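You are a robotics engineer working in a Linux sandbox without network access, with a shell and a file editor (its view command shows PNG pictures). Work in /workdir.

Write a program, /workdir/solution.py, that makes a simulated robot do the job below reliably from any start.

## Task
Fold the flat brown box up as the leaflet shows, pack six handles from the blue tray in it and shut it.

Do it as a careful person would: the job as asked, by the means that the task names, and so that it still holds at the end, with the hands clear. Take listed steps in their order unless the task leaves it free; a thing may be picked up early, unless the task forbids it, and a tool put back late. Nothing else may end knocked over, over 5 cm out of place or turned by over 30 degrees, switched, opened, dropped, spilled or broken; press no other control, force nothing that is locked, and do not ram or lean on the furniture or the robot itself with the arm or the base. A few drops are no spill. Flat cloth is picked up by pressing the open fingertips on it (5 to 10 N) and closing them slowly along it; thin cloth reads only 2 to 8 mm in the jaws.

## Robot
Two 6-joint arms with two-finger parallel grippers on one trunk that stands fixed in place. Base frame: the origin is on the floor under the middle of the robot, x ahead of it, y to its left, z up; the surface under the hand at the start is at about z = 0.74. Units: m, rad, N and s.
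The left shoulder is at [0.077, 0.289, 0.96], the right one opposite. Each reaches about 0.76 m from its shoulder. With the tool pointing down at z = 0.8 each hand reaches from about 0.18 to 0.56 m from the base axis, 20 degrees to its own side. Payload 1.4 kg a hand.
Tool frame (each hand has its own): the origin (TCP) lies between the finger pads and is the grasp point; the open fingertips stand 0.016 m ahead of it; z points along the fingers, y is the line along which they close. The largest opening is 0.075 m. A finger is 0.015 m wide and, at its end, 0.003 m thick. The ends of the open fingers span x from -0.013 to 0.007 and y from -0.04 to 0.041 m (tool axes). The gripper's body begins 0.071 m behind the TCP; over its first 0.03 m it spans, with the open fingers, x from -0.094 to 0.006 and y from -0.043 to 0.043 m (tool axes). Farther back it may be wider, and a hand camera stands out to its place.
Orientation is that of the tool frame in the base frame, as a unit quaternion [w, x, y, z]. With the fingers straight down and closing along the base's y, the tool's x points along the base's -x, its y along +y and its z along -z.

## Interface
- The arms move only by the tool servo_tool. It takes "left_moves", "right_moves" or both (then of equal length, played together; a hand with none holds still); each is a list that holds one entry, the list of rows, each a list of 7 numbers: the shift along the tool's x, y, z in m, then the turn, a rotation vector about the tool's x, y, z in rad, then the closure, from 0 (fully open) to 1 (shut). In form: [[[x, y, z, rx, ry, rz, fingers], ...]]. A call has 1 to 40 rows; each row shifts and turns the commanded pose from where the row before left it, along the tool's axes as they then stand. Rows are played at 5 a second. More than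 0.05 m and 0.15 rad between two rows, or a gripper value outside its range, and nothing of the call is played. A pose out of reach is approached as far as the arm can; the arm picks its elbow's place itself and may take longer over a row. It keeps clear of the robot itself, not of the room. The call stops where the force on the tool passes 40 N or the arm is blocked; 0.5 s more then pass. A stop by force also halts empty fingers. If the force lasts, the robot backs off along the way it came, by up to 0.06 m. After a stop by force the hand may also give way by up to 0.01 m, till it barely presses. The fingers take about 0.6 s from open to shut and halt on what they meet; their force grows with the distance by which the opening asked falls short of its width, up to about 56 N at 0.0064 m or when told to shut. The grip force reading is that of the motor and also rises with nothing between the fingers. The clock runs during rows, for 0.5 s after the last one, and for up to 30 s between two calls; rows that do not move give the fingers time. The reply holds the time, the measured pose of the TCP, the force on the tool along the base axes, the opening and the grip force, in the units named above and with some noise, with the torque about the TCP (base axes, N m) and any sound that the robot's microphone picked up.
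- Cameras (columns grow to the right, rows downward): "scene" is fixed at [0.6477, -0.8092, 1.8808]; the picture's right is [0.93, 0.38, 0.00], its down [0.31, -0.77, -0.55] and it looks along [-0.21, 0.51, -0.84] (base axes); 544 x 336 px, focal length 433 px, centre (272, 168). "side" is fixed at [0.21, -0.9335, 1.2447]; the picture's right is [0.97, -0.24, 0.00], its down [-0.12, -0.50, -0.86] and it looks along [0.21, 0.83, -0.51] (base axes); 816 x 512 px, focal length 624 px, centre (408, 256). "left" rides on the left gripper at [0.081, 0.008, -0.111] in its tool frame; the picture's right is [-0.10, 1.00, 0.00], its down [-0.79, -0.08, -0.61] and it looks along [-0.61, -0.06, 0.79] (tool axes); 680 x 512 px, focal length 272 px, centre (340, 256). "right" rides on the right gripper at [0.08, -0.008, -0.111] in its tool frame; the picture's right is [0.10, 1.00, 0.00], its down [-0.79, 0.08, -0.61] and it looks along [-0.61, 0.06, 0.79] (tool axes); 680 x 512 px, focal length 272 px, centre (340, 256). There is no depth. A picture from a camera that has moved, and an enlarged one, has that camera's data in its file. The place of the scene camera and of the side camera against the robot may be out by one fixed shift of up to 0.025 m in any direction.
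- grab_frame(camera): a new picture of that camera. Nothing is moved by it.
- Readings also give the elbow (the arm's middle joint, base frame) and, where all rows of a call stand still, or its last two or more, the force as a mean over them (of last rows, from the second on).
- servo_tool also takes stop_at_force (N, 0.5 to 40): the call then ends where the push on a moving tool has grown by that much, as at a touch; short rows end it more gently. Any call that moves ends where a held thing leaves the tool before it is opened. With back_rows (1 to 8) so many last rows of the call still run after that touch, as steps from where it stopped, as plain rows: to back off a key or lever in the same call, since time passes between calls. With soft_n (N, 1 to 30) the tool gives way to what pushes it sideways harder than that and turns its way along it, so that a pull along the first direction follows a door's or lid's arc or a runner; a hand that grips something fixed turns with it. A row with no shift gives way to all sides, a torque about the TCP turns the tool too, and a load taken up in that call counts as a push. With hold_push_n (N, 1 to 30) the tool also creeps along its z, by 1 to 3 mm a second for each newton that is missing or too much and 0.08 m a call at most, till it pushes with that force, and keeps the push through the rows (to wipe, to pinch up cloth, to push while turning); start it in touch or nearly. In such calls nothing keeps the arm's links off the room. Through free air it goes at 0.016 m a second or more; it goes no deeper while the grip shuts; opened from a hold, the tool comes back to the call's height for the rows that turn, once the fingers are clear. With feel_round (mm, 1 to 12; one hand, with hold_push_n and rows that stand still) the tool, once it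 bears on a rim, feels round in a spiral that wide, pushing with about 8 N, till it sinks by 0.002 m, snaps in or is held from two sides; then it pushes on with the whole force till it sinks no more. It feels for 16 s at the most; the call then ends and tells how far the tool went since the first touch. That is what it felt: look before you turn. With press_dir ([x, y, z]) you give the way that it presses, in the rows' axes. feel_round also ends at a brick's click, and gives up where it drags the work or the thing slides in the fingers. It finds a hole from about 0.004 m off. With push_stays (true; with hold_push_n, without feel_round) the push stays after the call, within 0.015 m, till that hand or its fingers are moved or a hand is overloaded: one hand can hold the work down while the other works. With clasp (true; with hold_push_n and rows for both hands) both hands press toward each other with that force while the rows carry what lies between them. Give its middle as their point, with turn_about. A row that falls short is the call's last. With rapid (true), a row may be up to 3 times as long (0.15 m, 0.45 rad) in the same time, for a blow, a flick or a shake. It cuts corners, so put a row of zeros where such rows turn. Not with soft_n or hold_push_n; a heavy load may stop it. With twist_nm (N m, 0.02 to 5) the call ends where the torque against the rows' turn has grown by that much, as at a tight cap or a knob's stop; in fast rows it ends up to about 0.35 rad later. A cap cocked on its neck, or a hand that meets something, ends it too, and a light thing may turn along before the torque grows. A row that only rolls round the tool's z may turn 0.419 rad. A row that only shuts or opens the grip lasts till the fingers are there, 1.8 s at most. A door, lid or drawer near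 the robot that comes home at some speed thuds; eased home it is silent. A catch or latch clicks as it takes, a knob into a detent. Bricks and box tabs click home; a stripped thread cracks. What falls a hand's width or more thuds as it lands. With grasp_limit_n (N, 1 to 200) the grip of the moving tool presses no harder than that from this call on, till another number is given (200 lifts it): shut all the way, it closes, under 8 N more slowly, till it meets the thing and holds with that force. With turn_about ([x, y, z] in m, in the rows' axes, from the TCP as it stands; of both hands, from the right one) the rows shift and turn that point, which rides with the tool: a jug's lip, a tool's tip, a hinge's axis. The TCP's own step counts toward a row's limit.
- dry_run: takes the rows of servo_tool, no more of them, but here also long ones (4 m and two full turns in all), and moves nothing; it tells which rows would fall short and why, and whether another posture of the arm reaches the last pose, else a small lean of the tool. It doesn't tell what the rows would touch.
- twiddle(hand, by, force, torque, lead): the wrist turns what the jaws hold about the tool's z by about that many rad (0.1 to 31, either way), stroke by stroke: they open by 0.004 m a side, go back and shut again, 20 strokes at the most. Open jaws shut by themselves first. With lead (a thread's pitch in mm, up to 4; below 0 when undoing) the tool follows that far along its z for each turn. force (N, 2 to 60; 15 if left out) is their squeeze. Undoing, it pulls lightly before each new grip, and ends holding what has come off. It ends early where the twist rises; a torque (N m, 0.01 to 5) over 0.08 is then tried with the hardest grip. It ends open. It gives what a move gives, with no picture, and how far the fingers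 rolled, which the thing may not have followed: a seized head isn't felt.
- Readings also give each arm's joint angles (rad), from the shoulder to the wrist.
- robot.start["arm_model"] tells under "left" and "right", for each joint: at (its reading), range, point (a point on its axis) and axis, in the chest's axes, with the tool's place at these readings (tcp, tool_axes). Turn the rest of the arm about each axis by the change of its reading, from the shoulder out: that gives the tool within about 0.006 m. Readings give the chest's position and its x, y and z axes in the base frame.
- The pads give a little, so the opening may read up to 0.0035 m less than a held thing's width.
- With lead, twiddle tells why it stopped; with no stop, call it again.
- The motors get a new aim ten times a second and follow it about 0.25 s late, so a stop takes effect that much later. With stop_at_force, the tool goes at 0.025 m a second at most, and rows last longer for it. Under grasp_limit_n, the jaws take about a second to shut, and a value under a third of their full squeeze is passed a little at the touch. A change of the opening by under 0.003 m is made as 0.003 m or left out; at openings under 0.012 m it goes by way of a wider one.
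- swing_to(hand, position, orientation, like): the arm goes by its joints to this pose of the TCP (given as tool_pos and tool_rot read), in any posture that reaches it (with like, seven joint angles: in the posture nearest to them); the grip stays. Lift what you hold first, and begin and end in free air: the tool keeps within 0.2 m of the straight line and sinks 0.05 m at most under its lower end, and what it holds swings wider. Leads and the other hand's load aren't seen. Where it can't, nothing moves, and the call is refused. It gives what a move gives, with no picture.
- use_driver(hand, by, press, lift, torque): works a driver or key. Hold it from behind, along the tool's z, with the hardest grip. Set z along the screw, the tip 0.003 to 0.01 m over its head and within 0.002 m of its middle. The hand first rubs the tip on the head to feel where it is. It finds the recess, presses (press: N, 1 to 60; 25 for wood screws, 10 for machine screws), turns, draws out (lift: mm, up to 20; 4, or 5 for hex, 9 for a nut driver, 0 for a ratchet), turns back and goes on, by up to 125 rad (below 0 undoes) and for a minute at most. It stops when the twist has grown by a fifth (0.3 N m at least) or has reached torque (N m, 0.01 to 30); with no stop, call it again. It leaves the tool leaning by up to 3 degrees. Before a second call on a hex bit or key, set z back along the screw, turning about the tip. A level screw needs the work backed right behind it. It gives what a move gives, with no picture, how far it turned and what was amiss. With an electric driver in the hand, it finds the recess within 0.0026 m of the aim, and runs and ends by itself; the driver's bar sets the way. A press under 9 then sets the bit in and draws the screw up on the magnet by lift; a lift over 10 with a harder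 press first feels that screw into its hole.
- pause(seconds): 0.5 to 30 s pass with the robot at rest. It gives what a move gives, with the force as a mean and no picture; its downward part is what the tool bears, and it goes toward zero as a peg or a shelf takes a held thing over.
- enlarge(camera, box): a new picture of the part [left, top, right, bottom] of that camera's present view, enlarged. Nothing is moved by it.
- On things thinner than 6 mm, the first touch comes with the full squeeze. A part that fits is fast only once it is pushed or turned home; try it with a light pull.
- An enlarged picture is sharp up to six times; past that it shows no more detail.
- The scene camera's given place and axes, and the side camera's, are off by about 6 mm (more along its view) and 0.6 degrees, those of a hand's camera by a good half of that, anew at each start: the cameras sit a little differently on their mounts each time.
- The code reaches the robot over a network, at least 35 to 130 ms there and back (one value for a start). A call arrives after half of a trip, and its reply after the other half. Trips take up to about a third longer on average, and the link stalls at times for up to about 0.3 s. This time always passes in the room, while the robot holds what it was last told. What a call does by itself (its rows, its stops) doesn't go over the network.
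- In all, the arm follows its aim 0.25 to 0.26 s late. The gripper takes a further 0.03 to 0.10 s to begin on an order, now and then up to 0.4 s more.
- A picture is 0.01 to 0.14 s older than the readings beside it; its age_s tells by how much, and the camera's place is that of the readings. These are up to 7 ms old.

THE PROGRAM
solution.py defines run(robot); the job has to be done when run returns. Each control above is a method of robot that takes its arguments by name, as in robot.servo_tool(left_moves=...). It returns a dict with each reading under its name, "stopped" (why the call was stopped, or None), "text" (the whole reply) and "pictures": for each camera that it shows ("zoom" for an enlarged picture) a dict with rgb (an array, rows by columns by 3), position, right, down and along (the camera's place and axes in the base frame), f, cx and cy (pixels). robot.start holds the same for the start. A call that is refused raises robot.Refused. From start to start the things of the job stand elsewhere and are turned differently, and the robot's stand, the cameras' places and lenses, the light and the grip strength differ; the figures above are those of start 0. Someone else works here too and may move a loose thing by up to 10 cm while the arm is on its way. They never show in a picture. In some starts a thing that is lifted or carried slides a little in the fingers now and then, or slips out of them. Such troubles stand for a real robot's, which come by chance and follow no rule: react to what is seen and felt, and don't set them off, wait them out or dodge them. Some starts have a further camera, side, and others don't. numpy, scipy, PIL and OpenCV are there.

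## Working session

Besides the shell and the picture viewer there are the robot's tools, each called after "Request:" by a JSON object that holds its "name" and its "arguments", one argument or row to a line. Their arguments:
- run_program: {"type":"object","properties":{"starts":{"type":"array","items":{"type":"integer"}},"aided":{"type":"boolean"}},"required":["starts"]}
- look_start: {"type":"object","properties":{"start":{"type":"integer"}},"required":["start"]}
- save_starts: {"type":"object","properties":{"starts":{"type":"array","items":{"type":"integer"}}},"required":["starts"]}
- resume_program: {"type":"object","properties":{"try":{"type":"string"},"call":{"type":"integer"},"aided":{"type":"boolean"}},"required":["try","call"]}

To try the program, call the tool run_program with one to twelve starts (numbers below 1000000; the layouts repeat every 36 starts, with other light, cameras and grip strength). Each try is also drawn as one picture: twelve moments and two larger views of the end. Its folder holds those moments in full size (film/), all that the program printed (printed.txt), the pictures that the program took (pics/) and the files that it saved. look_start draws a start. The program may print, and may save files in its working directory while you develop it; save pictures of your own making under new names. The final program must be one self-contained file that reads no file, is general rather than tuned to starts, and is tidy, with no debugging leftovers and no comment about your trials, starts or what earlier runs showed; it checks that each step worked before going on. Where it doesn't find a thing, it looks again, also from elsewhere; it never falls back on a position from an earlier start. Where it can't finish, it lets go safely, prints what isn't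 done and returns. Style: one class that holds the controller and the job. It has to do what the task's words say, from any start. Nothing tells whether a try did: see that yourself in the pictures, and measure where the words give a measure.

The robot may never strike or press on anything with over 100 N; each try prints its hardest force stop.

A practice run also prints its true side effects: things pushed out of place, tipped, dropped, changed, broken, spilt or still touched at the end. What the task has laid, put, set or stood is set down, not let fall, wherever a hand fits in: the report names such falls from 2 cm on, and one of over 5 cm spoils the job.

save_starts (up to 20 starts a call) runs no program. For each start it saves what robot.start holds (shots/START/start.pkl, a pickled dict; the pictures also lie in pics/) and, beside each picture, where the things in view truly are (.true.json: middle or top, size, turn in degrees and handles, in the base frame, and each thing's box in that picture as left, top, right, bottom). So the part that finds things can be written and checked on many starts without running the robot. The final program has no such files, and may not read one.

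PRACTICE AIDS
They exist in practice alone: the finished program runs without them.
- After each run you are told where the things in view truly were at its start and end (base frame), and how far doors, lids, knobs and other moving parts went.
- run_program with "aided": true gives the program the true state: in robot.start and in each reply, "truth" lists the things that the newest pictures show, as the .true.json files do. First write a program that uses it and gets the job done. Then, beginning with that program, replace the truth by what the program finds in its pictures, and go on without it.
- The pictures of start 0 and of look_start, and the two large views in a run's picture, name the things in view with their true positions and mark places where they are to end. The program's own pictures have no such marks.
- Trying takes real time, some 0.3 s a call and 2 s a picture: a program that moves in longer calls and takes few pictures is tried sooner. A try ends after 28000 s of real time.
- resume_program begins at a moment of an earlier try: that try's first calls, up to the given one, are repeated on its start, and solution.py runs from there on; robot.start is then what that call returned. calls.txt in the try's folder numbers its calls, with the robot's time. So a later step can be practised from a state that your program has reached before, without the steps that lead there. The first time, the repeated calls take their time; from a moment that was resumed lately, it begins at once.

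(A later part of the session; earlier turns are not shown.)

```bash
cd /workdir; cat src/c_ctl.py
```

```text
# ---------------------------------------------------------------- the controller and the job

ERRORS = {'left': slice(0, 9), 'right': slice(9, 18)}
PARK = {'left': pose([0.27, 0.27, 0.96], axes(-UP, [-1, 0, 0])), 'right': pose([0.27, -0.33, 0.96], axes(-UP, [-1, 0, 0]))}
LOCAL_SPREAD = np.r_[[0.0008] * 3, [rad(0.35)] * 3]
TRAVEL_HEIGHT, THINGS_TOP = TABLE + 0.11, TABLE + 0.032
MAP_STEP = 0.005
MAP = np.stack(np.meshgrid(np.arange(0.15, 0.8, MAP_STEP), np.arange(-0.7, 0.4, MAP_STEP), TABLE, indexing='ij'), -1)[:, :, 0]
# Where the box is best within the arms' reach (x, y, turn): for the work on its walls, and for that on its lid.
WALL_STATION, LID_STATION = A([0.39, -0.185, rad(4)]), A([0.41, -0.11, rad(-26)])
FULL_WIDTH = 75
EARS = ['far front ear', 'far back ear', 'near back ear', 'near front ear']
FRONT = ['front', 'rim', 'inner', 'far front ear', 'near front ear']
# Where a tab may be pinched (on the flat blank, mm), a way along its crease, and how far the fingers may lean from that way.
PINCHES = {'flap': ([(0, -284)], (1, 0), (90, 78, 102, 66, 114))}
for _side, _k in (('far', 1), ('near', -1)):
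    PINCHES[_side + ' wing'] = ([(_k * 107, -231), (_k * 107, -200)], (0, 1), (0, 15, 30, 45, 60, 75))
    for _end, _j in (('front', 1), ('back', -1)):
        PINCHES['%s %s ear' % (_side, _end)] = ([(_k * 108.5, _j * 111)], (-_k, 0), (0, 12, -12, 24, 36))
# Rolling the inner wall over: the inner fingertip's x and z, the roll, the outer one's x, and the push inward and down.
ROLL_OVER = ((-15, 73, -36, 18, 5, 3), (-22, 69, -36, 18, 4.5, 4), (-26, 63, -35, 16, 4, 5.5), (-29, 56, -33, 12, 3.5, 6.5),
             (-31, 48, -29, 8, 3, 8), (-31, 40, -22, 5, 3, 8.5))
SQUEEZE = ((-31, 32, -15, 4, 8.5), (-30, 25, -8, 3, 8), (-28, 18, -2, 2, 7), (-24, 12, 0, 2, 5))
# Standing the back wall up: the fingertips' x, z and roll, and their push inward and up.
STAND_UP = ((47, 34, -60, 3, 1.5), (40, 38, -58, 4, 1.5), (31, 40, -54, 4.5, 1), (21, 40, -50, 5, 0.5), (11, 39, -46, 5, 0),
            (1, 38, -42, 5, 0), (1, 38, -42, 5, 0))
# Tucking the flap in: the lid's angle, the flap's, how far from its crease it is pushed, and how hard.
TUCK = ((64, 66, 27, 1.5), (64, 78, 27, 3), (64, 90, 27, 4.5), (64, 102, 27, 6), (67, 104, 27, 6.3), (71, 103, 27, 6.3), (75, 101, 27, 6.3), (78, 99, 22, 6.5))
SLOTS = [(u, v) for u in (35, -35) for v in (-39, 35, -2)]

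# The ways in which a hand may do a step: for each option its tip poses and its cost. The hand has to clear these points
# of card in its first poses (in all, if checked is None), and pushes with about this force in the loaded ones.
Reach = collections.namedtuple('Reach', 'hand options poses cost card checked force loaded margin',
                               defaults=(np.zeros((0, 3)), None, (0, 0, 0), slice(0), 0.008))
Choice = collections.namedtuple('Choice', 'worth option balls room free share')


class Unfinished(Exception):
    """A step that could not be done."""


class Lost(Exception):
    """The box is not where or how it was thought to be, or a hand met something."""


class BoxPacker:
    """Moves the arms, keeps track of the box and does the job step by step."""

    def __init__(self, robot):
        self.robot, self.reading = robot, robot.start
        self.command = {hand: self.measured(hand) for hand in HANDS}
        self.width = {hand: FULL_WIDTH for hand in HANDS}
        self.trim = {hand: np.zeros(6) for hand in HANDS}
        self.local = {hand: np.zeros(6) for hand in HANDS}
        self.angles = {name: 0.0 for name in HINGES}
        self.extra = {hand: np.zeros(3) for hand in HANDS}
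        self.mount, self.grasp = {}, {}
        self.clicks, self.adrift = 0, set()
        self.holder, self.chosen, self.shunned = 'left', [], collections.Counter()
        self.state = self.cover = self.free = self.table_edge = None

    # ------------------------------------------------------------ what is known

    def start_estimate(self, place, spread):
        """Sets up the estimate: each arm's errors, which nearly cancel at the work, and the box's place."""
        self.state, self.cover = np.r_[np.zeros(18), place], np.diag(np.r_[np.zeros(18), spread] ** 2)
        work = pose([place[0], place[1], TABLE + 0.02], axes(-UP, [-1, 0, 0]))
        for hand, part in ERRORS.items():
            site = work if hand == 'right' else pose([0, 0.15, 0]) @ work
            self.state[part][:6] = JOINT_OFFSET
            spread = np.diag(np.r_[JOINT_SPREAD, [0.004 if hand == 'right' else 0.012] * 3])
            spread[6:, :6] = -posture(hand, site)['J'][:3] * JOINT_SPREAD
            self.state[part][6:] = -posture(hand, site)['J'][:3] @ JOINT_OFFSET
            self.cover[part, part] = spread @ spread.T

    @property
    def B(self):
        return place_pose(self.state[-3:])

    def doubt(self, shift, turn):
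        """The box may have moved by about so many millimetres and degrees."""
        self.cover[-3:, -3:] += np.diag([shift / 1000, shift / 1000, rad(turn)]) ** 2

    def measured(self, hand):
        w, x, y, z = self.reading[hand + '_tool_rot']
        return pose(self.reading[hand + '_tool_pos'], Rotation.from_quat([x, y, z, w]).as_matrix())

    def gap(self, hand):
        return self.reading[hand + '_finger_gap'] * 1000

    def tool(self, hand):
        return nudged(true_tool(hand, self.measured(hand), self.state[ERRORS[hand]]), self.local[hand])

    def tip(self, hand):
        """The pose of the point between the fingertips, in the box frame."""
        return inv(self.B) @ self.tool(hand) @ TIP

    # ------------------------------------------------------------ moving

    def aim(self, hand, tip, force=(0, 0, 0), at=None):
        """The command that puts the fingertips at tip and lets them push there, or at another point (box frame)."""
        B, errors = self.B, self.state[ERRORS[hand]]
        T = pose(-errors[6:]) @ nudged(B @ tip @ inv(TIP), -self.local[hand]) @ inv(FINGER_SET)
        arm, force = posture(hand, T), B[:3, :3] @ force
        lever = move(B, tip[:3, 3] if at is None else at) - (B @ tip @ inv(TIP))[:3, 3]
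        return forward(hand, arm['q'] - errors[:6] - sag(T, arm['J']) + self.trim[hand] + give(arm, force, lever)[0])

    def play(self, hand, path, **options):
        """Plays (command, width in millimetres) pairs, with rows put in between as needed."""
        steps, last = [], self.command[hand]
        for target, width in path:
            step = difference(target, last)
            count = int(max(norm(step[:3]) / 0.04, norm(step[3:]) / 0.14)) + 1
            steps += [(nudged(last, step * k / count), width) for k in range(1, count + 1)]
            last, self.width[hand] = target, width
        while steps:
            poses = [self.command[hand]] + [T for T, _ in steps[:40]]
            rows = [[*map(float, difference(inv(a) @ b, np.eye(4))), float(np.clip(1 - width / FULL_WIDTH, 0, 1))]
                    for a, b, (_, width) in zip(poses, poses[1:], steps)]
            self.reading = self.robot.servo_tool(**{hand + '_moves': [rows]}, **options)
            self.clicks += self.reading['text'].count('click')
            stopped, short = self.reading['stopped'], re.search(r'\(row (\d+):.*short by ([\d.]+) m and ([\d.]+) rad', self.reading['text'])
            if stopped:
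                self.command[hand] = self.measured(hand)
                if 'force' in stopped or 'blocked' in stopped:
                    raise Lost(stopped)
                return
            if not short:
                self.command[hand], steps = poses[-1], steps[40:]
                continue
            row, shift, turn = int(short[1]), float(short[2]), float(short[3])
            back = difference(poses[row - 1], poses[row])
            self.command[hand] = nudged(poses[row], back * min(1, max(shift / (norm(back[:3]) + 1e-6), turn / (norm(back[3:]) + 0.05))))
            self.adrift.add(hand)
            if shift > 0.008 or turn > 0.06:
                raise Lost('out of reach')
            return self.play(hand, steps[row:], **options)

    def go(self, hand, *commands, width=None, rest=0, **options):
        width = self.width[hand] if width is None else width
        self.play(hand, [(T, width) for T in commands + commands[-1:] * rest], **options)

    def grip(self, hand, width, **options):
        self.go(hand, self.command[hand], width=width, **options)

    def wait(self, seconds):
        self.reading = self.robot.pause(seconds=seconds)

    def glide(self, hand, target):
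        """Commands that slow down on the way to the target."""
        return [nudged(self.command[hand], difference(target, self.command[hand]) * share) for share in (0.45, 0.72, 0.88, 0.96, 1)]

    def travel(self, hand, target, width=None, height=TRAVEL_HEIGHT):
        """Goes through free air to a command: up, across by the joints, and down."""
        lag = difference(self.measured(hand), self.command[hand])
        if norm(lag[3:]) > rad(1.5) or norm(lag[:3]) > 0.02:
            self.command[hand] = self.measured(hand)
        other, ways = HANDS[hand == 'left'], []
        card = np.zeros((0, 4)) if self.state is None else self.card_balls(self.card())
        others = A([arm_balls(other, T) for T in (self.measured(other), self.command[other])])
        for rise in (0, 0.04, 0.08, 0.13):
            lifted = lambda T: eased(hand, raised(T, max(0.0, height + rise - T[2, 3]) * 1000))
            q0, q1 = posture(hand, lifted(self.command[hand]))['q'], posture(hand, lifted(target))['q']
            count = int(max(abs(q1 - q0).max() / 0.11, norm(target[:3, 3] - self.command[hand][:3, 3]) / 0.04)) + 1
            across = [lifted(forward(hand, q0 + (q1 - q0) * k / count)) for k in range(count + 1)]
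            balls = A([arm_balls(hand, T) for T in across])
            ways.append((min(0.012, clearance(balls, card), arm_clearance(balls, others), body_clearance(balls)) - rise / 100, across))
            if ways[-1][0] > 0.01:
                break
        free, across = max(ways, key=lambda way: way[0])
        if free < 0.004:
            self.note('tight', None, hand, round(free * 1000))
        self.go(hand, *across, target, width=width, rest=1)
        if hand in self.adrift:
            self.reset_command(hand, target)

    def reset_command(self, hand, target):
        """After a row has fallen short, the command is not known exactly; a swing in free air sets it anew."""
        try:
            self.reading = self.robot.swing_to(hand=hand, position=target[:3, 3].tolist(),
                                               orientation=np.roll(Rotation.from_matrix(target[:3, :3]).as_quat(), 1).tolist())
            self.adrift.discard(hand)
        except self.robot.Refused:
            pass

    def approach(self, hand, tip, width, height=TRAVEL_HEIGHT):
        self.trim[hand], self.extra[hand] = np.zeros(6), np.zeros(3)
        self.travel(hand, self.aim(hand, inv(self.B) @ eased(hand, self.B @ tip @ inv(TIP)) @ TIP), width, height)

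    def settle(self, hand, tip):
        """Goes to a pose in free air and takes out what the joints' friction leaves of the way."""
        self.go(hand, *self.glide(hand, self.aim(hand, tip)))
        for _ in range(2):
            miss = difference(tip, self.tip(hand))
            if norm(miss[:2]) < 0.0012 and abs(miss[2]) < 0.003 and norm(miss[3:]) < rad(0.6):
                break
            wanted = posture(hand, self.aim(hand, tip))['q'] - self.trim[hand]
            self.trim[hand] += np.clip(0.7 * (wanted - posture(hand, self.measured(hand))['q']), -0.05, 0.05)
            self.go(hand, self.aim(hand, tip), rest=1)

    def follow(self, hand, tip, at, width, force, limit=4, through=None, **options):
        """One step against springy card: pushes at a point, and learns how much more force the next step needs."""
        self.play(hand, [(self.aim(hand, tip, force + self.extra[hand], at if through is None else through), width)] * 2, **options)
        T = self.B @ tip @ inv(TIP)
        J = posture(hand, T)['J']
        J = self.B[:3, :3].T @ (J[:3] + np.cross(J[3:].T, move(self.B, at) - T[:3, 3]).T)
        miss = at - move(self.tip(hand) @ inv(tip), at)
        self.note('follow', hand, np.round(force + self.extra[hand], 1), np.round(miss * 1000))
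        extra = 0.8 * self.extra[hand] + 0.6 * np.linalg.solve(J / STIFFNESS @ J.T, miss)
        self.extra[hand] = extra * min(1, limit / norm(extra))
        return miss

    def lift_off(self, hand, height):
        """Takes a pressing hand straight up from where it really is."""
        tip = self.tip(hand)
        self.go(hand, self.aim(hand, raised(tip, 6)), eased(hand, self.aim(hand, raised(tip, height))), rest=1)

    def park(self, hand):
        if norm(difference(self.command[hand], PARK[hand])) > 0.01:
            self.travel(hand, PARK[hand], FULL_WIDTH)

    # ------------------------------------------------------------ planning

    def card(self, without=(), **angles):
        """Points on the card as it is folded now, or with some hinges at other angles (box frame)."""
        panels = panel_poses(np.eye(4), dict(self.angles, **angles))
        return np.vstack([move(panels[name], PANEL_POINTS[name]) for name in NAMES if name not in without or name == 'base'])

    def card_balls(self, card):
        """Balls at those points of card that stand above the table."""
        return np.c_[move(self.B, card), np.full(len(card), CARD / 2)][card[:, 2] > 0.012]

    def room_on_table(self, balls):
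        """How far an arm stays, but for its fingers, from the things that stand on the table."""
        balls = balls[..., 7:, :].reshape(-1, 4)
        beside = map_coordinates(self.free, (balls[:, :2] - MAP[0, 0, :2]).T / MAP_STEP, order=1, mode='nearest')
        return float((np.hypot(np.maximum(beside, 0), np.maximum(balls[:, 2] - THINGS_TOP, 0)) - balls[:, 3]).min())

    def rate(self, reach, within):
        """The options that are worth nearly as much as the best, by the room they leave to joint limits and card."""
        card, rated, choices = self.card_balls(reach.card), [], []
        for option in reach.options:
            tips = A(reach.poses(option))
            room = joint_angles(reach.hand, self.B @ tips @ inv(TIP))[1].min()
            rated.append((min(room, 0.25) + min(room - 0.08, 0) * 5 - reach.cost(option)
                          - 0.12 * self.shunned[reach.hand, option], option, tips, room))
        for worth, option, tips, room in sorted(rated, key=lambda entry: -entry[0]):
            if choices and worth < max(choice.worth for choice in choices) - within:
                break
            tools, force = self.B @ tips @ inv(TIP), self.B[:3, :3] @ reach.force
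            arms = [posture(reach.hand, T) for T in tools[reach.loaded]]
            gives = [give(arm, force, [0, 0, -0.016]) for arm in arms]
            pushed = [forward(reach.hand, arm['q'] + lead) for arm, (lead, _) in zip(arms, gives)]
            balls = A([arm_balls(reach.hand, T) for T in [*tools, *pushed]])
            real = balls[:len(tips)]
            free = min(clearance(real[:reach.checked], card) - reach.margin, min(body_clearance(real), self.room_on_table(real)) - 0.008)
            share = min([1] + [share for _, share in gives])
            choices.append(Choice(worth + min(free, 0) * 25 + min(free + 0.005, 0) * 50 + share - 1, option, balls, room, free, share))
        return sorted(choices, key=lambda choice: -choice.worth)

    def choose(self, reach):
        best = self.rate(reach, 0)[0]
        self.note('choose', reach.hand, best.option, 'room %.2f free %.0f' % (best.room, best.free * 1000))
        self.chosen = [(reach.hand, best.option)]
        return best.option

    def choose_both(self, first, second, cost=lambda one, two: 0):
        """The best options for two hands that work together and have to keep clear of each other."""
        pairs = [(one.worth + two.worth - cost(one.option, two.option), one, two)
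                 for one, two in itertools.product(self.rate(first, 0.4), self.rate(second, 0.4))]
        best = (-np.inf,)
        for worth, one, two in sorted(pairs, key=lambda pair: -pair[0]):
            if worth > best[0]:
                free = arm_clearance(one.balls, two.balls)
                best = max(best, (worth + min(free - 0.025, 0) * 10 + min(free - 0.01, 0) * 20, one, two, free), key=lambda pair: pair[0])
        self.best = best
        for reach, choice in zip((first, second), best[1:]):
            self.note('choose', reach.hand, choice.option, 'room %.2f free %.0f apart %.0f share %.2f' % (choice.room, choice.free * 1000, best[3] * 1000, choice.share))
        self.chosen = [(first.hand, best[1].option), (second.hand, best[2].option)]
        return best[1].option, best[2].option

    def arrange(self, station, bearing=(), swept=(), slack=0.025):
        """Brings the box as near to a station as the table and the things on it allow, unless it is about there.

        The points in bearing will be pressed on, and those in swept must be free for a finger (mm).
        """
        def spread(points, places):
            turned = (points[:, 0] + 1j * points[:, 1]) * np.exp(1j * places[:, 2:]) + places[:, :1] + 1j * places[:, 1:2]
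            return np.stack([turned.real, turned.imag])

        def gaps(points, places):
            cells = (spread(points, places) - MAP[0, 0, :2, None, None]) / MAP_STEP
            return map_coordinates(self.free, cells, order=1).min(1, initial=1)

        def better_place():
            turns = rad(np.arange(-30, 21, 2)) if self.standing_sides() else here[:, 2]
            places = A(list(itertools.product(np.arange(0.36, 0.53, 0.01), np.arange(-0.32, -0.05, 0.01), turns)))
            places = places[(borne(places) > 0.004) & (gaps(np.vstack([outline, swept]), places) > 0.013)]
            for share in (0.15, 0.3, 0.5, 0.75):
                places = places[gaps(outline, here + (places - here) * share) > min(0.01, gaps(outline, here)[0] - 0.003)]
            fine = borne(here)[0] > 0 and gaps(swept, here)[0] > 0.008
            if len(places) and not (fine and distance(here)[0] < distance(places).min() + slack):
                return places[distance(places).argmin()]

        here, card = self.state[None, -3:].copy(), self.card()[::2]
        outline, swept = card[card[:, 2] < 0.04, :2], A(swept).reshape(-1, 2) / 1000
        borne = lambda places: spread(A([(-35, 70), (-25, -80), *bearing]) / 1000, places)[0].min(1) - self.table_edge
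        distance = lambda places: norm((places - station) * [1, 1, 0.3], axis=1) + abs(places[:, 2] - station[2]) * 0.1
        if len(swept) or better_place() is not None:
            self.survey()
            place = better_place()
            if place is not None:
                self.note('arrange', None, np.round(here[0] * [1000, 1000, 57.3]), np.round(place * [1000, 1000, 57.3]))
                self.carry(place)

    def note(self, *words):
        pass

    # ------------------------------------------------------------ looking

    def picture(self, hand):
        view = prepare(self.robot.grab_frame(camera=hand)['pictures'][hand])
        if hand not in self.mount:
            self.mount[hand], _ = fit_mount(view, inv(self.measured(hand)) @ camera_pose(view), self.gap(hand) / 1000)
        return view

    def camera(self, hand, state):
        """The pose of a hand's camera for a state that begins with the tool's passing error."""
        return nudged(true_tool(hand, self.measured(hand), state[6:][ERRORS[hand]]), state[:6]) @ self.mount[hand]

    def fit(self, hand, view, place, angles, free, reaches):
        state, cover = np.r_[np.zeros(6), self.state[:-3], place], np.diag(np.r_[LOCAL_SPREAD ** 2, np.zeros(21)])
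        cover[6:, 6:] = self.cover
        return fit_box(view, lambda x: self.camera(hand, x), state, cover, angles, free, reaches)

    def accept(self, hand, found):
        self.local[hand], self.state = found['state'][:6], found['state'][6:]
        self.cover, self.angles = found['cover'][6:, 6:], found['angles']


    def overlook(self, hand, x, y, pitch):
        """A picture from high above, and the camera's pose."""
        self.travel(hand, eased(hand, pose([x, y, TABLE + 0.22], rot([0, -rad(pitch), 0]) @ axes(-UP, [-1, 0, 0]))), FULL_WIDTH)
        return self.picture(hand), self.camera(hand, np.r_[np.zeros(6), self.state])

    def survey(self):
        """Maps how far each spot of the table is from the things that stand on it, and finds the table's near edge."""
        seen = {key: np.zeros(MAP.shape[:2], bool) for key in ('brown', 'blue', 'wood')}
        base = move(self.B, mm(*itertools.product((-60, -30, 0, 30, 60), (-50, -25, 0, 25), (3,))))
        self.park('left')
        for hand, x, y, pitch in (('right', 0.42, -0.38, 22), ('right', 0.32, -0.22, 0), ('right', 0.42, -0.2, 22), ('left', 0.40, 0.08, 12)):
            view, C = self.overlook(hand, x, y, pitch)
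            card = pixels(view, C, base)
            card = sample(view['warmth'], card)[sample(view['brown'], card, 0, 0) > 0]
            view['wood'] = view['warmth'] > (0.85 * np.median(card) if len(card) > 5 else np.inf)
            for key in seen:
                seen[key] |= sample(view[key], pixels(view, C, MAP), 0, 0) > 0
        self.park('left')
        xs, ys = MAP[:, 0, 0], MAP[0, :, 1]
        if self.table_edge is None:
            self.table_edge = min(xs[np.argmax(seen['wood'][:, (ys > -0.45) & (ys < 0.05)].mean(1) > 0.7)], self.state[-3] - 0.12)
        free = cv2.morphologyEx(seen['brown'].astype(np.uint8), cv2.MORPH_CLOSE, np.ones((3, 3))) | (MAP[..., 0] < self.table_edge + 0.03)
        free = (free & ~seen['blue']).astype(np.uint8)
        self.free = (cv2.distanceTransform(free, cv2.DIST_L2, 5) - cv2.distanceTransform(1 - free, cv2.DIST_L2, 5)) * MAP_STEP
        self.note('survey', None, round(self.table_edge, 3))

    def calibrate(self):
        """Looks at the blank from several sides, which tells each arm's errors."""
        for hand, views in (('right', (((0, 0, 130), -UP, [-1, 0, 0]), ((0, -30, 100), [0.3, 0, -1], [0, -1, 0]),
                                       ((0, -30, 100), [0, 0.3, -1], [-0.3, 1, 0]))),
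                            ('left', (((0, 110, 110), [0, -0.4, -1], [-1, 0, 0]), ((0, 130, 100), [0, -0.5, -1], [-0.3, 1, 0])))):
            for point, z, x in views:
                self.approach(hand, pose(mm(*point), axes(z, x)), FULL_WIDTH)
                self.look(hand, rough=True)
            self.park(hand)
```

```bash
cd /workdir; cat src/d_job.py
```

```text
    # ------------------------------------------------------------ where the fingers go

    @staticmethod
    def crease(name, along=0.0):
        """A frame on the table under a panel's crease, with x pointing out over the panel."""
        panel = PANELS[name]
        return pose(panel['point'] * [1, 1, 0], rot(UP * panel['way'])) @ pose(mm(0, along, 0))

    def fingers_at(self, name, stance, x, z, roll, width=0):
        """Puts the inner fingertip at (x, z) in a crease's frame, and the outer one roll degrees above it.

        A stance is a place along the crease, the side that the hand faces and its lean along the crease.
        Gives the tip pose, the inner fingertip's place and the opening.
        """
        (along, side, lean), R = stance, rot([0, -rad(roll), 0])
        crease = self.crease(name, along)
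        middle = mm(x, 0, z + 6 * abs(np.sin(rad(lean)))) + R @ mm(width / 2, 0, 0)
        return crease @ pose(middle, R @ rot([rad(lean), 0, 0]) @ axes(-UP, [0, side, 0])), move(crease, mm(x, 0, z)), width

    def reach(self, hand, name, spots, leans, keys, **more):
        """The stances at a crease in which a hand may go through the keys (x, z, roll and perhaps the opening)."""
        return Reach(hand, list(itertools.product(spots, (1, -1), leans)),
                     lambda stance: [self.fingers_at(name, stance, *key)[0] for key in keys],
                     lambda stance: abs(stance[2]) / 150 + abs(stance[0] - spots[0]) / 1000,
                     **dict(dict(card=self.card([NAMES[k] for k in carried_by(name)]), loaded=slice(1, None)), **more))

    def press_on(self, hand, tip, force):
        """Comes down slowly on something from just above it, and pushes with a force (box frame)."""
        force, height = A(force, float), (self.tip(hand)[2, 3] - tip[2, 3]) * 1000
        first = force * min(1, 9 / norm(force))
        self.go(hand, *[self.aim(hand, raised(tip, z)) for z in (10, 6, 3, 0, -3, -6) if z < height],
                *[self.aim(hand, tip, first * share) for share in (0.6, 1, 1)])
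        if norm(force) > 9:
            self.go(hand, self.aim(hand, tip, (first + force) / 2), self.aim(hand, tip, force), rest=1)

    # ------------------------------------------------------------ holding and moving the box

    def pin_reach(self, spots, force, sweep=({},), leans=((0, 12), (0, 23), (0, 33), (-15, 20), (-15, 32), (-10, 40))):
        def tip(option):
            spot, lean, heading = option
            R = axes([-np.tan(rad(lean[0])), -np.tan(rad(lean[1])), -1], [np.cos(rad(heading)), np.sin(rad(heading)), 0])
            return pose(mm(*spot, 2.8 + 6 * abs(R[2, 0]) + 2.6 * abs(R[2, 1])), R)

        return Reach('left', list(itertools.product(spots, leans, (90, 135, 180, 225))),
                     lambda option: [tip(option), raised(tip(option), 45)], lambda option: norm(option[1]) / 400,
                     np.vstack([self.card(**angles) for angles in sweep]), None, force, slice(1))

    def pin(self, reach, option):
        """Holds the box down with the left hand's shut fingertips."""
        tip, self.holder = reach.poses(option)[0], 'left'
        self.approach('left', raised(tip, 45), 0)
        self.settle('left', raised(tip, 14))
        self.press_on('left', tip, reach.force)
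        self.note('pinned', 'left')

    def unpin(self):
        self.lift_off('left', 60)
        self.park('left')
        self.doubt(3, 1.5)

    def standing_sides(self):
        return [name for name in ('far side', 'near side') if self.angles[name] > 70]

    def hold_reach(self, hand, walls, spots, leans, places=(), force=(0, 0, 0), sweep=()):
        def tip(option):
            angle, middle = self.angles[option[0]], -3.4 if option[0] == 'front' else 0
            return self.fingers_at(option[0], option[1:], middle + 21 * np.cos(rad(angle)), 21, angle - 90)[0]

        return Reach(hand, list(itertools.product(walls, spots, (1, -1), leans)),
                     lambda option: [tip(option), raised(tip(option), 45)]
                     + [inv(self.B) @ place_pose(place) @ tip(option) for place in places],
                     lambda option: abs(option[3]) / 300 + abs(option[1] - spots[0]) / 500,
                     np.vstack([self.card(FRONT if 'front' in walls else walls, **angles) for angles in sweep or [{}]]), 2, force, slice(1))

    def hold(self, reach, option):
        """Takes a wall between the fingers."""
        hand = self.holder = reach.hand
        self.approach(hand, raised(reach.poses(option)[0], 55), 36)
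        self.look(hand, [option[0]])
        self.settle(hand, reach.poses(option)[0])
        self.grip(hand, 0, grasp_limit_n=50)
        self.note('hold', hand)
        if not 1 < self.gap(hand) < 12:
            raise Lost('no wall between the fingers')
        self.angles[option[0]] = 90
        self.grasp[hand] = reach.poses(option)[0]
        self.go(hand, self.aim(hand, self.grasp[hand]), rest=1)

    def let_go(self, hand, height=55):
        self.go(hand, self.aim(hand, self.tip(hand)))
        if 1 < self.gap(hand) < 30:
            self.grip(hand, 30)
        self.lift_off(hand, height)
        self.doubt(3, 1.5)

    def carry(self, place):
        """Draws the box over the table to another place: by a side wall, or else under a fingertip."""
        start, walls = self.state[-3:].copy(), self.standing_sides()
        count = int(norm((place - start) * [1, 1, 0.2]) / 0.01) + 1
        along = lambda tip: [inv(self.B) @ place_pose(start + (place - start) * k / count) @ tip for k in range(count + 1)]
        if walls:
            reach = self.hold_reach('right', walls, (0, 20, -20), (0, -8, 8), [place])
            self.hold(reach, self.choose(reach))
            self.go('right', *[self.aim('right', tip) for tip in along(self.grasp['right'])], rest=1)
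            self.state[-3:] = place
            self.settle('right', self.grasp['right'])
            self.let_go('right')
        else:
            at = lambda pitch: pose(mm(0, -20, 2.8 + pitch / 10), rot([0, -rad(pitch), 0]) @ axes(-UP, [-1, 0, 0]))
            tips = along(at(self.choose(Reach('right', (0, 12, 24, 36), lambda pitch: along(at(pitch)), lambda pitch: pitch / 200))))
            force = 8 * (0.4 * unit(tips[-1][:3, 3] - tips[0][:3, 3]) - UP)
            self.approach('right', raised(tips[0], 50), 0)
            self.look('right')
            self.settle('right', raised(tips[0], 14))
            self.press_on('right', tips[0], [0, 0, -8])
            self.go('right', *[self.aim('right', tip, force) for tip in tips])
            for _ in range(2):
                self.follow('right', tips[-1], tips[-1][:3, 3], 0, force, 2)
            self.lift_off('right', 70)
            self.state[-3:] = place
        self.doubt(6, 3)
        self.look('right', rough=True)
        self.note('off', 'right', 'carried', np.round(self.state[-3:] * [1000, 1000, 57.3]))

    # ------------------------------------------------------------ the side walls

    def side_reaches(self, name):
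        """Nipping a side wall up, pushing it over, and holding the blank down meanwhile."""
        k = np.sign(PANELS[name]['point'][0])
        return [self.reach('right', name, (0, 25, -25), (0, -10, 10), ((-20, 40, -2, 75), (-20, 3, 26, 66))),
                self.reach('right', name, (0, 20, -20), (0, 10 * k, 20 * k),
                           ((53, 45, -4, -64), (50, 0, -4, -64), (20, 38, -2, -40), (-32, 14, 0, -40)), force=(-6 * k, 0, -3)),
                self.pin_reach(list(itertools.product((0, -20 * k, -40 * k), (45, 66, 84))), (2 * k, 0, -17),
                               [{name: angle} for angle in (60, 90, 115, 140)])]

    def nip_side(self, name, reach):
        """One finger stands on the base, the other one grips the flat wall's edge, and a roll of the hand bends it up."""
        def press(width, roll, force=19.5):
            tip, at, _ = self.fingers_at(name, stance, -20, 2.8, roll, width)
            return self.aim('right', tip, self.crease(name)[:3, :3] @ [-force / 14, 0, -force], at + (tip[:3, 3] - at) * 0.8 * (roll < 0))

        stance, hover = self.choose(reach), lambda z: self.fingers_at(name, stance, -20, z, -2.2, FULL_WIDTH)[0]
        self.approach('right', hover(40), FULL_WIDTH)
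        self.look('right', [name])
        self.settle('right', hover(12))
        self.go('right', *[self.aim('right', hover(z)) for z in (9, 6, 3, 0, -3, -5)], *[press(FULL_WIDTH, -2.2, force) for force in (7, 13, 19.5)], rest=1)
        self.note('planted', 'right', name)
        self.go('right', press(68, -2.2), width=60, rest=1, grasp_limit_n=17)
        self.note('shut', 'right', name)
        self.play('right', [(press(68 - roll / 8, roll), 60) for roll in (5, 12, 19, 25, 29)]
                  + [(press(70, roll, force), 70) for roll, force in ((26, 17), (14, 12), (6, 6))])
        self.go('right', self.aim('right', hover(20)), self.aim('right', hover(40)), width=FULL_WIDTH, rest=1)
        self.doubt(3, 1.5)
        self.look('right', [name])
        self.note('off', 'right', 'nipped')

    def fold_side(self, name):
        """The left hand holds the blank down, while a right finger lifts a side wall by its edge and folds it right over."""
        nipping, pushing, pinning = self.side_reaches(name)
        self.arrange(WALL_STATION, slack=0.025 if self.standing_sides() else 0.2)
        if self.angles[name] < 7:
            return self.nip_side(name, nipping)
        crease = self.crease(name)[:3, :3]
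        stance, spot = self.choose_both(pushing, pinning, lambda stance, spot: (spot[0][1] - stance[0] * crease[1, 1]) / 400)
        finger = lambda x, z, roll=-4, width=64: self.fingers_at(name, stance, x, z, roll, -width)[:2]
        push = lambda x, z, inward, up: self.aim('right', finger(x, z)[0], crease @ [-inward, 0, up], finger(x, z)[1])
        edge = lambda angle, below: (48 * np.cos(rad(angle)), max(0, 48 * np.sin(rad(angle)) - below))
        self.approach('right', finger(edge(self.angles[name], 0)[0] + 6, edge(self.angles[name], -25)[1])[0], 64)
        self.pin(pinning, spot)
        self.look('right', [name])
        angle = self.angles[name]
        x, z = edge(angle, 12)
        self.settle('right', finger(x + 5, z + 9)[0])
        self.go('right', *[push(x + 5, z + rise, 0, 0) for rise in (5, 2, -1)], push(x + 4, z, 0, -3 * (z == 0)))
        if angle < 45:
            self.go('right', *[push(x, z, inward, -2.5 * (z == 0)) for inward in (2, 4, 5.5, 5.5)],
                    *[push(*edge(a, 48 * np.sin(rad(angle)) - z), 5.5, 1) for a in np.linspace(angle, 55, 6)[1:]])
            self.note('st', 'right', 'lifted')
            self.angles[name] = 65
            self.doubt(3, 1.5)
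            self.look('right', [name])
            if self.angles[name] < 35:
                raise Lost('the wall has not come up')
        for a, below, inward in ((62, 8, 4), (76, 11, 4.5), (90, 12, 5)):
            if a > self.angles[name]:
                self.follow('right', *finger(*edge(a, below), -2, 40), 40, crease @ [-inward, 0, 0])
        for a, force in ((105, 4.8), (120, 5.5), (133, 7), (143, 9), (144, 9.5)):
            self.follow('right', *finger(*behind((37,), (a,), 0, -100), 0, 40), 40, crease @ A([-np.sin(rad(a)), 0, np.cos(rad(a))]) * force, 3)
        self.note('st', 'right', 'over')
        self.wait(4)
        self.go('right', *[self.aim('right', finger(*behind((39,), (a,), 0, -100), 0, 40)[0], [0, 0, -force])
                           for a, force in ((140, 4), (130, 2), (115, 0), (95, 0), (72, 0))])
        self.lift_off('right', 55)
        self.unpin()
        self.angles[name] = 82
        self.look('right', [name])
        self.note('off', 'right', name)

    # ------------------------------------------------------------ the ears, the wings and the flap

    def pinch(self, name, grasp, angle, **angles):
        """The tip pose that pinches a tab which is folded to this angle: at a point, facing a side and with a lean."""
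        (point, side, lean), out, way = grasp, rot(UP * PANELS[name]['way'])[:, 0], A([*PINCHES[name][1], 0])
        M, c, s = panel_poses(np.eye(4), dict(self.angles, **angles, **{name: angle}))[name], np.cos(rad(lean)), np.sin(rad(lean))
        return M @ pose(mm(*point, 1.4), axes(way * c - out * s, side * (out * c + way * s)))

    def twist_reach(self, name, leads, ends, **angles):
        """The ways to pinch a tab, with the jaws turned ahead of it by one of the leads, and to turn it to one of the ends."""
        def poses(option):
            grasp, lead, end = option
            tips = [turn_about(pivot, shaft * rad(angle)) @ flat[grasp] for angle in np.linspace(now + lead, end, 5)]
            return [tips[0] @ pose(mm(0, 0, -45))] + tips

        (points, _, leans), now = PINCHES[name], self.angles[name]
        parent = panel_poses(np.eye(4), dict(self.angles, **angles))[PANELS[name]['parent']]
        pivot, shaft = move(parent, PANELS[name]['point']), parent[:3, :3] @ PANELS[name]['axis']
        flat = {grasp: self.pinch(name, grasp, 0, **angles) for grasp in itertools.product(points, (1, -1), leans)}
        return Reach('right', list(itertools.product(flat, leads, ends)), poses,
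                     lambda option: abs(option[0][2] - leans[0]) / 400 + option[1] / 120 + np.interp(ends[0] - option[2], (0, 7, 17, 77), (0, 0.1, 0.4, 0.7)),
                     self.card([name], **angles), None, (0, 0, -12 * (name in EARS)), slice(1, None), 0.001)

    def twist(self, name, twisting, pinning, **held):
        """The left hand holds the box down, while the right one pinches a tab and turns it past where it is to rest."""
        (grasp, lead, end), spot = self.choose_both(twisting, pinning)
        hinges, start = PANELS[name]['chain'], self.angles[name] + lead
        at = lambda angle, **angles: self.pinch(name, grasp, angle, **angles)
        before = lambda back: pose(at(self.angles[name])[:3, 3], at(start)[:3, :3]) @ pose(mm(0, 0, -back))
        self.park('left')
        self.approach('right', before(50), 36)
        self.pin(pinning, spot)
        self.look('right', hinges)
        self.settle('right', before(30))
        self.settle('right', before(0))
        self.grip('right', 0, grasp_limit_n=40)
        self.note('pinch', 'right', name)
        if self.gap('right') > 1:
            bent = lambda angle: {hinge: np.interp(angle, [start, start + 40], [self.angles[hinge], held[hinge]]) for hinge in held}
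            turn = lambda a, b, step: [self.aim('right', at(angle, **bent(angle)), twisting.force) for angle in np.r_[a:b:step, b]]
            self.go('right', *turn(start, end, 7.5))
            self.wait(5)
            self.note('over', 'right', name)
            self.angles[name] = max(self.angles[name], 0.64 * (end - 13))
            self.go('right', *turn(end, max(self.angles[name], start), -8), self.aim('right', at(max(self.angles[name], start))), rest=1)
        self.grip('right', 25)
        self.go('right', *[eased('right', self.aim('right', self.tip('right') @ pose(mm(0, 0, -back)))) for back in (6, 25, 45)], rest=1)
< truncated lines 247-331 >
...e 20, 40)) @ tip, width)
        self.look('left')
        self.press_on('right', self.grasp['right'], [0, 0, -19])
        self.settle('left', tip)
        if curled:
            for key, inward in (((-20, 58, -22, 36), 1.5), ((-27, 55, -26, 20), 2.5), ((-31, 52, -29, 9), 3.5)):
                self.follow('left', *jaws(*key), A([0, -inward, -1]), grasp_limit_n=50)
        else:
            for angle in (*np.arange(front + 6, 84, 15), 90):
                self.push_front(stance, angle, max(rim, 9), max(inner, 7), 25, np.interp(angle, [20, 90], [-42, -36]), 1.5)
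            for _ in range(2):
                self.push_front(stance, 90, max(rim, 25), max(inner, 10), 23, -36, 5.5)
        for x, z, roll, outer, inward, down in ROLL_OVER[4 * curled:]:
            self.follow('left', *jaws(x, z, roll, outer), A([0, -inward, -down]), 7, grasp_limit_n=50)
        self.note('st', 'left')
        self.extra['left'][:2] = 0
        self.follow('left', *jaws(*ROLL_OVER[-1][:4]), A([0, -1.5, -8.5]), 4)
        self.let_go('right')
        self.park('right')
        self.note('save')
        self.lock_front(stance)

    def lock_front(self, stance):
        """Squeezes the doubled front wall and eases off in turn, till its tabs click into their slots."""
        jaws = lambda x, z, roll, outer: self.fingers_at('front', stance, x, z, roll, (outer - x) / np.cos(rad(roll)))
        self.clicks = 0
        for x, z, roll, outer, down in SQUEEZE:
            self.follow('left', *jaws(x, z, roll, outer), A([0, -1, -down]), 4, grasp_limit_n=50)
        self.note('st', 'left')
        upright = jaws(-3.4, 9, 0, -3.4)[0]
        for width in (20, 15, *[13] * 10):
            self.state[-3:-1] += self.B[:2, 1] * (self.tip('left')[1, 3] - upright[1, 3])
            self.go('left', self.aim('left', upright, [0, 0, -1]), width=width, rest=2)
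            self.note('eased', 'left', width)
            self.grip('left', 0, rest=3, grasp_limit_n=200)
            self.note('st', 'left', self.clicks)
            if self.clicks:
                break
        self.let_go('left')
        self.doubt(4, 2)
        self.angles.update(front=90, rim=80, inner=100)
        self.look('left', ['front', 'rim', 'inner'])
        self.note('off', 'left')

    # ------------------------------------------------------------ the lid

    def push_lid(self, stance, length, back, lid, short, roll, force):
        """One step with the shut fingers behind the lid, short of a point that lies this far along it."""
        if np.isscalar(force):
            force = force * A([0, np.sin(rad(back + lid)), np.cos(rad(back + lid))])
        self.follow('right', *self.fingers_at('back', stance, *behind((48.2, length), (back, lid), short, roll), roll), A(force))

    def lid_reaches(self):
        return [self.reach('right', 'back', (0,), (0, -12, 12), ((258, 8, -42), (115, 130, -62), (55, 30, -62), (2, 42, -42)), checked=1, force=(0, 5, 0)),
                self.hold_reach('left', ('front',), (0,), (0, -12, 12, -24, 24), force=(0, -2, -18))]

    def raise_lid(self):
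        """The left hand tips the box, so that the right one gets under the lid and can fold it up with the back wall."""
        pushing, holding = self.lid_reaches()
        self.arrange(LID_STATION, swept=[(0, -343), (0, 95)])
        stance, wall = self.choose_both(pushing, holding)
        at = lambda x, z, roll=-42: self.fingers_at('back', stance, x, z, roll)
        self.approach('right', raised(at(258, 8)[0], 50), 0)
        self.look('right')
        self.hold(holding, wall)
        self.settle('right', at(258, 8)[0])
        self.go('left', self.aim('left', raised(turn_about(mm(0, 78, 0), [-rad(7), 0, 0]) @ self.grasp['left'], 1)), rest=1)
        self.go('right', *[self.aim('right', at(x, 7)[0]) for x in (243, 228, 212)])
        self.press_on('left', self.grasp['left'], [0, -2, -18])
        self.note('st', 'right')
        for step in ((7, 7, 20, -42, 1), (12, 12, 32, -46, 1), (16, 20, 48, -52, 1), (19, 30, 62, -58, 1), (21, 40, 74, -62, 1), (22, 48, 84, -62, 1),
                     (20, 54, 103, -62, 1), (18, 56, 123, -62, 1.8), (16, 56, 143, -62, 2.5), (16, 52, 162, -62, 3)):
            self.push_lid(stance, 181.7, *step)
        self.note('st', 'right')
        self.stand_back_wall(stance)
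        self.note('st', 'right')
        self.go('right', *[self.aim('right', at(x, z, -50)[0]) for x, z in ((20, 40), (55, 42), (110, 60), (170, 90), (215, 120))])
        self.let_go('left')
        self.angles.update(back=38, lid=10)
        self.look('left', ['back', 'lid'])
        self.note('off', 'left')

    def stand_back_wall(self, stance):
        for x, z, roll, inward, up in STAND_UP:
            self.follow('right', *self.fingers_at('back', stance, x, z, roll), A([0, inward, up]))

    def astride(self, stance, lid):
        """One fingertip backs the upright back wall, and the other one holds the lid at an angle."""
        slope, width = rad(90 - lid), 72
        roll = slope + np.arcsin((16.5 * np.cos(slope) + 1.5) / (width + 3))
        return self.fingers_at('back', stance, 1.4 - width * np.cos(roll), 37 + width * np.sin(roll), -deg(roll), width)

    def lower_lid(self, stance, lid, press, back):
        """One step down with the lid, pressed so hard, while the back wall is pushed forward so hard."""
        tip, at, width = self.astride(stance, lid)
        force = A([0, back + press * np.cos(rad(lid)), -press * np.sin(rad(lid))])
        return self.follow('right', tip, at, width, force, 3, at - UP * (at[2] - 0.037) * back / force[1])

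    def on_flap(self, stance, lid, flap, length, off=0):
        """The shut fingertips on the flap's outside, this far from its crease."""
        x, z = behind((48.2, 142.3, length), (90, lid, flap), 0, -100) + off * A([np.sin(rad(90 + lid + flap)), -np.cos(rad(90 + lid + flap))])
        return self.fingers_at('front', stance, -153 - x + 1.5, max(z, 58), -55)

    def shut_reaches(self):
        keys = ((165, 85, -60), (47, 34, -60), (1, 38, -42), (-37, 98, -58, 72), (-69, 54, -13, 72))
        return [self.reach('right', 'back', (0,), (0, -12, 12), keys, checked=1, force=(0, 6, -4)),
                self.reach('left', 'front', (0,), (0, -12, 12, -22, 22), ((-5, 53, -42), (30, 110, -55), (-15, 85, -55), (-13, 58, -55)),
                           card=self.card(NAMES), force=(0, -6, -3))]

    def shut_lid(self):
        """The right hand folds the lid down, while the left one holds the box and then tucks the flap in."""
        self.arrange(LID_STATION)
        stance, side = self.choose_both(*self.shut_reaches())
        self.park('right')
        rim = lambda x, z, roll: self.fingers_at('front', side, x, z, roll)
        self.approach('left', raised(rim(-4, 53, -42)[0], 45), 0)
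        self.look('left')
        self.settle('left', rim(-4, 62, -42)[0])
        self.press_on('left', rim(-4, 53, -42)[0], [0, 0, -14])
        self.note('pinned', 'left')
        behind_lid = lambda x, z: self.fingers_at('back', stance, x, z, -60)[0]
        self.approach('right', behind_lid(165, 85), 0)
        self.go('right', *[self.aim('right', behind_lid(x, z)) for x, z in ((120, 58), (85, 40), (60, 32))], rest=1)
        self.stand_back_wall(stance)
        self.note('st', 'right')
        for lid, press, back in ((32, 0.5, 4), (45, 1.5, 3), (56, 2, 2.5), (64, 2.3, 2)):
            self.lower_lid(stance, lid, press, back)
        self.lower_lid(stance, 64, 2.3, 1)
        self.note('st', 'right')
        self.note('save')
        self.tuck_flap(stance, side)

    def tuck_flap(self, stance, side):
        rim = lambda x, z, roll: self.aim('left', self.fingers_at('front', side, x, z, roll)[0])
        flap = self.angles['flap']
        self.go('left', rim(-2, 58, -42), rim(35, 62, -48), rim(42, 110, -55), self.aim('left', self.on_flap(side, 64, flap, 27, 14)[0]), rest=1)
        self.note('st', 'left')
        for lid, angle, length, force in TUCK:
            if angle > flap:
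                way = rad(min(180 - lid - angle, 35))
                self.follow('left', *self.on_flap(side, lid, angle, length), -force * A([0, np.cos(way), np.sin(way)]), 3)
                self.lower_lid(stance, lid, 2.5 + max(0, angle - 80) / 10, 1 + 0.75 * force)
                self.note('st', 'left')
        self.note('save')
        self.go('left', rim(-8, 60, -55), rim(10, 66, -55), rim(30, 100, -50), rest=1)
        for lid, press, back in ((80, 5, 3), (86, 6, 3.5), (91, 7, 4), (92, 8, 4)):
            self.lower_lid(stance, lid, press, back)
            self.note('st', 'right')
        self.note('save')
        self.go('right', self.aim('right', self.tip('right')), self.aim('right', pose(mm(0, -6, 8)) @ self.tip('right')))
        self.note('st', 'right')
        self.lift_off('right', 110)
        self.doubt(5, 2)
        self.angles.update(back=86, lid=93, flap=85)
        self.look('right', ['back', 'lid'])
        self.note('off', 'right')

    # ------------------------------------------------------------ the handles

    def over_handle(self, centre, heading, pitch):
        """The tip pose (box frame) that holds a handle at this place and heading (base frame)."""
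        R = rot(UP * heading) @ rot([0, -rad(pitch), 0]) @ axes(-UP, [-1, 0, 0])
        return inv(self.B) @ pose(centre, R) @ pose([0, 0, 0.004])

    def pick_reach(self, hand, handle):
        ways = [(handle[3] + np.pi * k, turn, pitch) for k in (-1, 0, 1) for turn in (0, -12, 12) for pitch in (0, 12, 24, 35, 43)]
        tip = lambda way: self.over_handle(handle[:3], way[0] + rad(way[1]), way[2])
        return Reach(hand, ways, lambda way: [tip(way), raised(tip(way), 55)], lambda way: way[2] / 400 + abs(way[1]) / 300, self.card())

    def put_reach(self, hand, slot, pitches):
        tip = lambda pitch: self.over_handle(move(self.B, mm(*slot, 17.5)), self.state[-1], pitch)
        return Reach(hand, pitches, lambda pitch: [tip(pitch), raised(tip(pitch), 60)], lambda pitch: abs(pitch - pitches[0]) / 200, self.card())

    def pack_handle(self, handle, slot):
        """Takes a handle and lays it down at its place in the box. Gives the hand that did it."""
        pitches = lambda pitch: [pitch] + [p for p in (pitch - 12, pitch + 12) if -1 < p < 37]
        plans = []
        for hand in HANDS:
            reach = self.pick_reach(hand, handle)
            for pitch in (0, 12, 24, 35, 43):
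                take = self.rate(reach._replace(options=[way for way in reach.options if way[2] == pitch]), 0)[0]
                put = self.rate(self.put_reach(hand, slot, pitches(pitch)), 0)[0]
                plans.append((take.worth + put.worth + 0.03 * (hand == 'left'), hand, take.option, put.option, take[3:], put[3:]))
        _, hand, way, pitch, *rooms = max(plans, key=lambda plan: plan[0])
        self.note('plan', None, hand, np.round(handle, 3), slot, way[1:], pitch, np.round(rooms, 3).ravel())
        self.park(HANDS[hand == 'left'])
        grasp = lambda: self.over_handle(handle[:3], way[0] + rad(way[1]), way[2])
        self.approach(hand, raised(grasp(), 55) @ pose(mm(0, 0, -15)), 60)
        near = [found for found in self.see_handles(hand) if norm(found[:2] - handle[:2]) < 0.03]
        if not near:
            return hand
        turn = (near[0][3] - handle[3] + np.pi / 2) % np.pi - np.pi / 2
        handle, way = near[0], (way[0] + turn, *way[1:])
        inside = (abs(move(inv(self.B), handle[:3])[:2]) < [0.085, 0.075]).all()
        self.grip(hand, 38 if inside else 56)
        self.settle(hand, raised(grasp(), 26))
        self.settle(hand, grasp())
        self.grip(hand, 0, grasp_limit_n=25)
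        self.note('took', hand)
        holding = lambda: 22 < self.gap(hand) < 33
        if holding():
            lay = self.put_reach(hand, slot, [pitch]).poses
            self.lift_off(hand, 30)
            self.approach(hand, lay(pitch)[1], 0, TABLE + 0.085)
            self.look(hand)
        if holding():
            self.settle(hand, raised(lay(pitch)[0], 34))
            self.go(hand, *[self.aim(hand, raised(lay(pitch)[0], z)) for z in (24, 15, 8, 4, 0, -3)], rest=1)
            self.note('put', hand)
        self.grip(hand, 34, rest=1)
        self.lift_off(hand, 60)
        return hand

    def pack(self):
        hand, loose = 'left', []
        for _ in range(16):
            stowed, astray = self.contents(hand)
            if len(stowed) >= 6:
                return
            loose = loose or self.search_handles()
            slot = max(SLOTS, key=lambda slot: min([0.028] + [norm(move(self.B, mm(*slot, 0))[:2] - found[:2]) for found in stowed]))
            self.arrange(LID_STATION)
            hand = self.pack_handle(astray[0] if astray else loose.pop(0), slot)
            self.note('save')
        raise Unfinished('not all six handles are in the box')

    # ------------------------------------------------------------ the job

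    def repeat(self, failure, tries, done, step, *arguments):
        """Does a step until it shows as done; where the box is not as expected, lets go and looks for it first."""
        while not done():
            tries -= 1
            if tries < 0:
                raise Unfinished(failure)
            try:
                step(*arguments)
            except Lost as trouble:
                self.note('lost', None, trouble)
                self.shunned.update(self.chosen)
                self.clear()
                self.find_box()
            self.note('save')
        self.shunned.clear()

    def clear(self):
        """Lets go of the box, with the hand that holds it last, and takes both hands away."""
        for leave in (lambda hand: self.tip(hand)[2, 3] < 0.11 and self.let_go(hand, 80), self.park):
            for hand in sorted(HANDS, key=lambda hand: hand == self.holder) * 2:
                try:
                    leave(hand)
                except Lost:
                    self.note('lost', None, 'while clearing')

    def fold(self):
        up = lambda name, angle: lambda: self.angles[name] > angle
        for name in ('near side', 'far side'):
            self.repeat('the %s does not stay up' % name, 8, up(name, 78), self.fold_side, name)
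        for name in EARS:
            self.repeat('the %s does not stay in' % name, 5, up(name, 86), self.fold_ear, name)
        self.repeat('the front wall is not raised', 4, up('front', 30), self.raise_front)
        self.repeat('the front wall is not locked', 5, up('front', 80), self.roll_front)
        self.repeat('the back wall is not raised', 4, up('back', 25), self.raise_lid)
        for name in ('far wing', 'near wing'):
            self.repeat('the %s does not stay in' % name, 6, up(name, 86), self.fold_wing, name)
        self.repeat('the flap is not creased', 4, up('flap', 42), self.fold_flap)

    def shut(self):
        self.repeat('the lid is not shut', 5, lambda: self.angles['back'] + self.angles['lid'] > 173, self.shut_lid)
```

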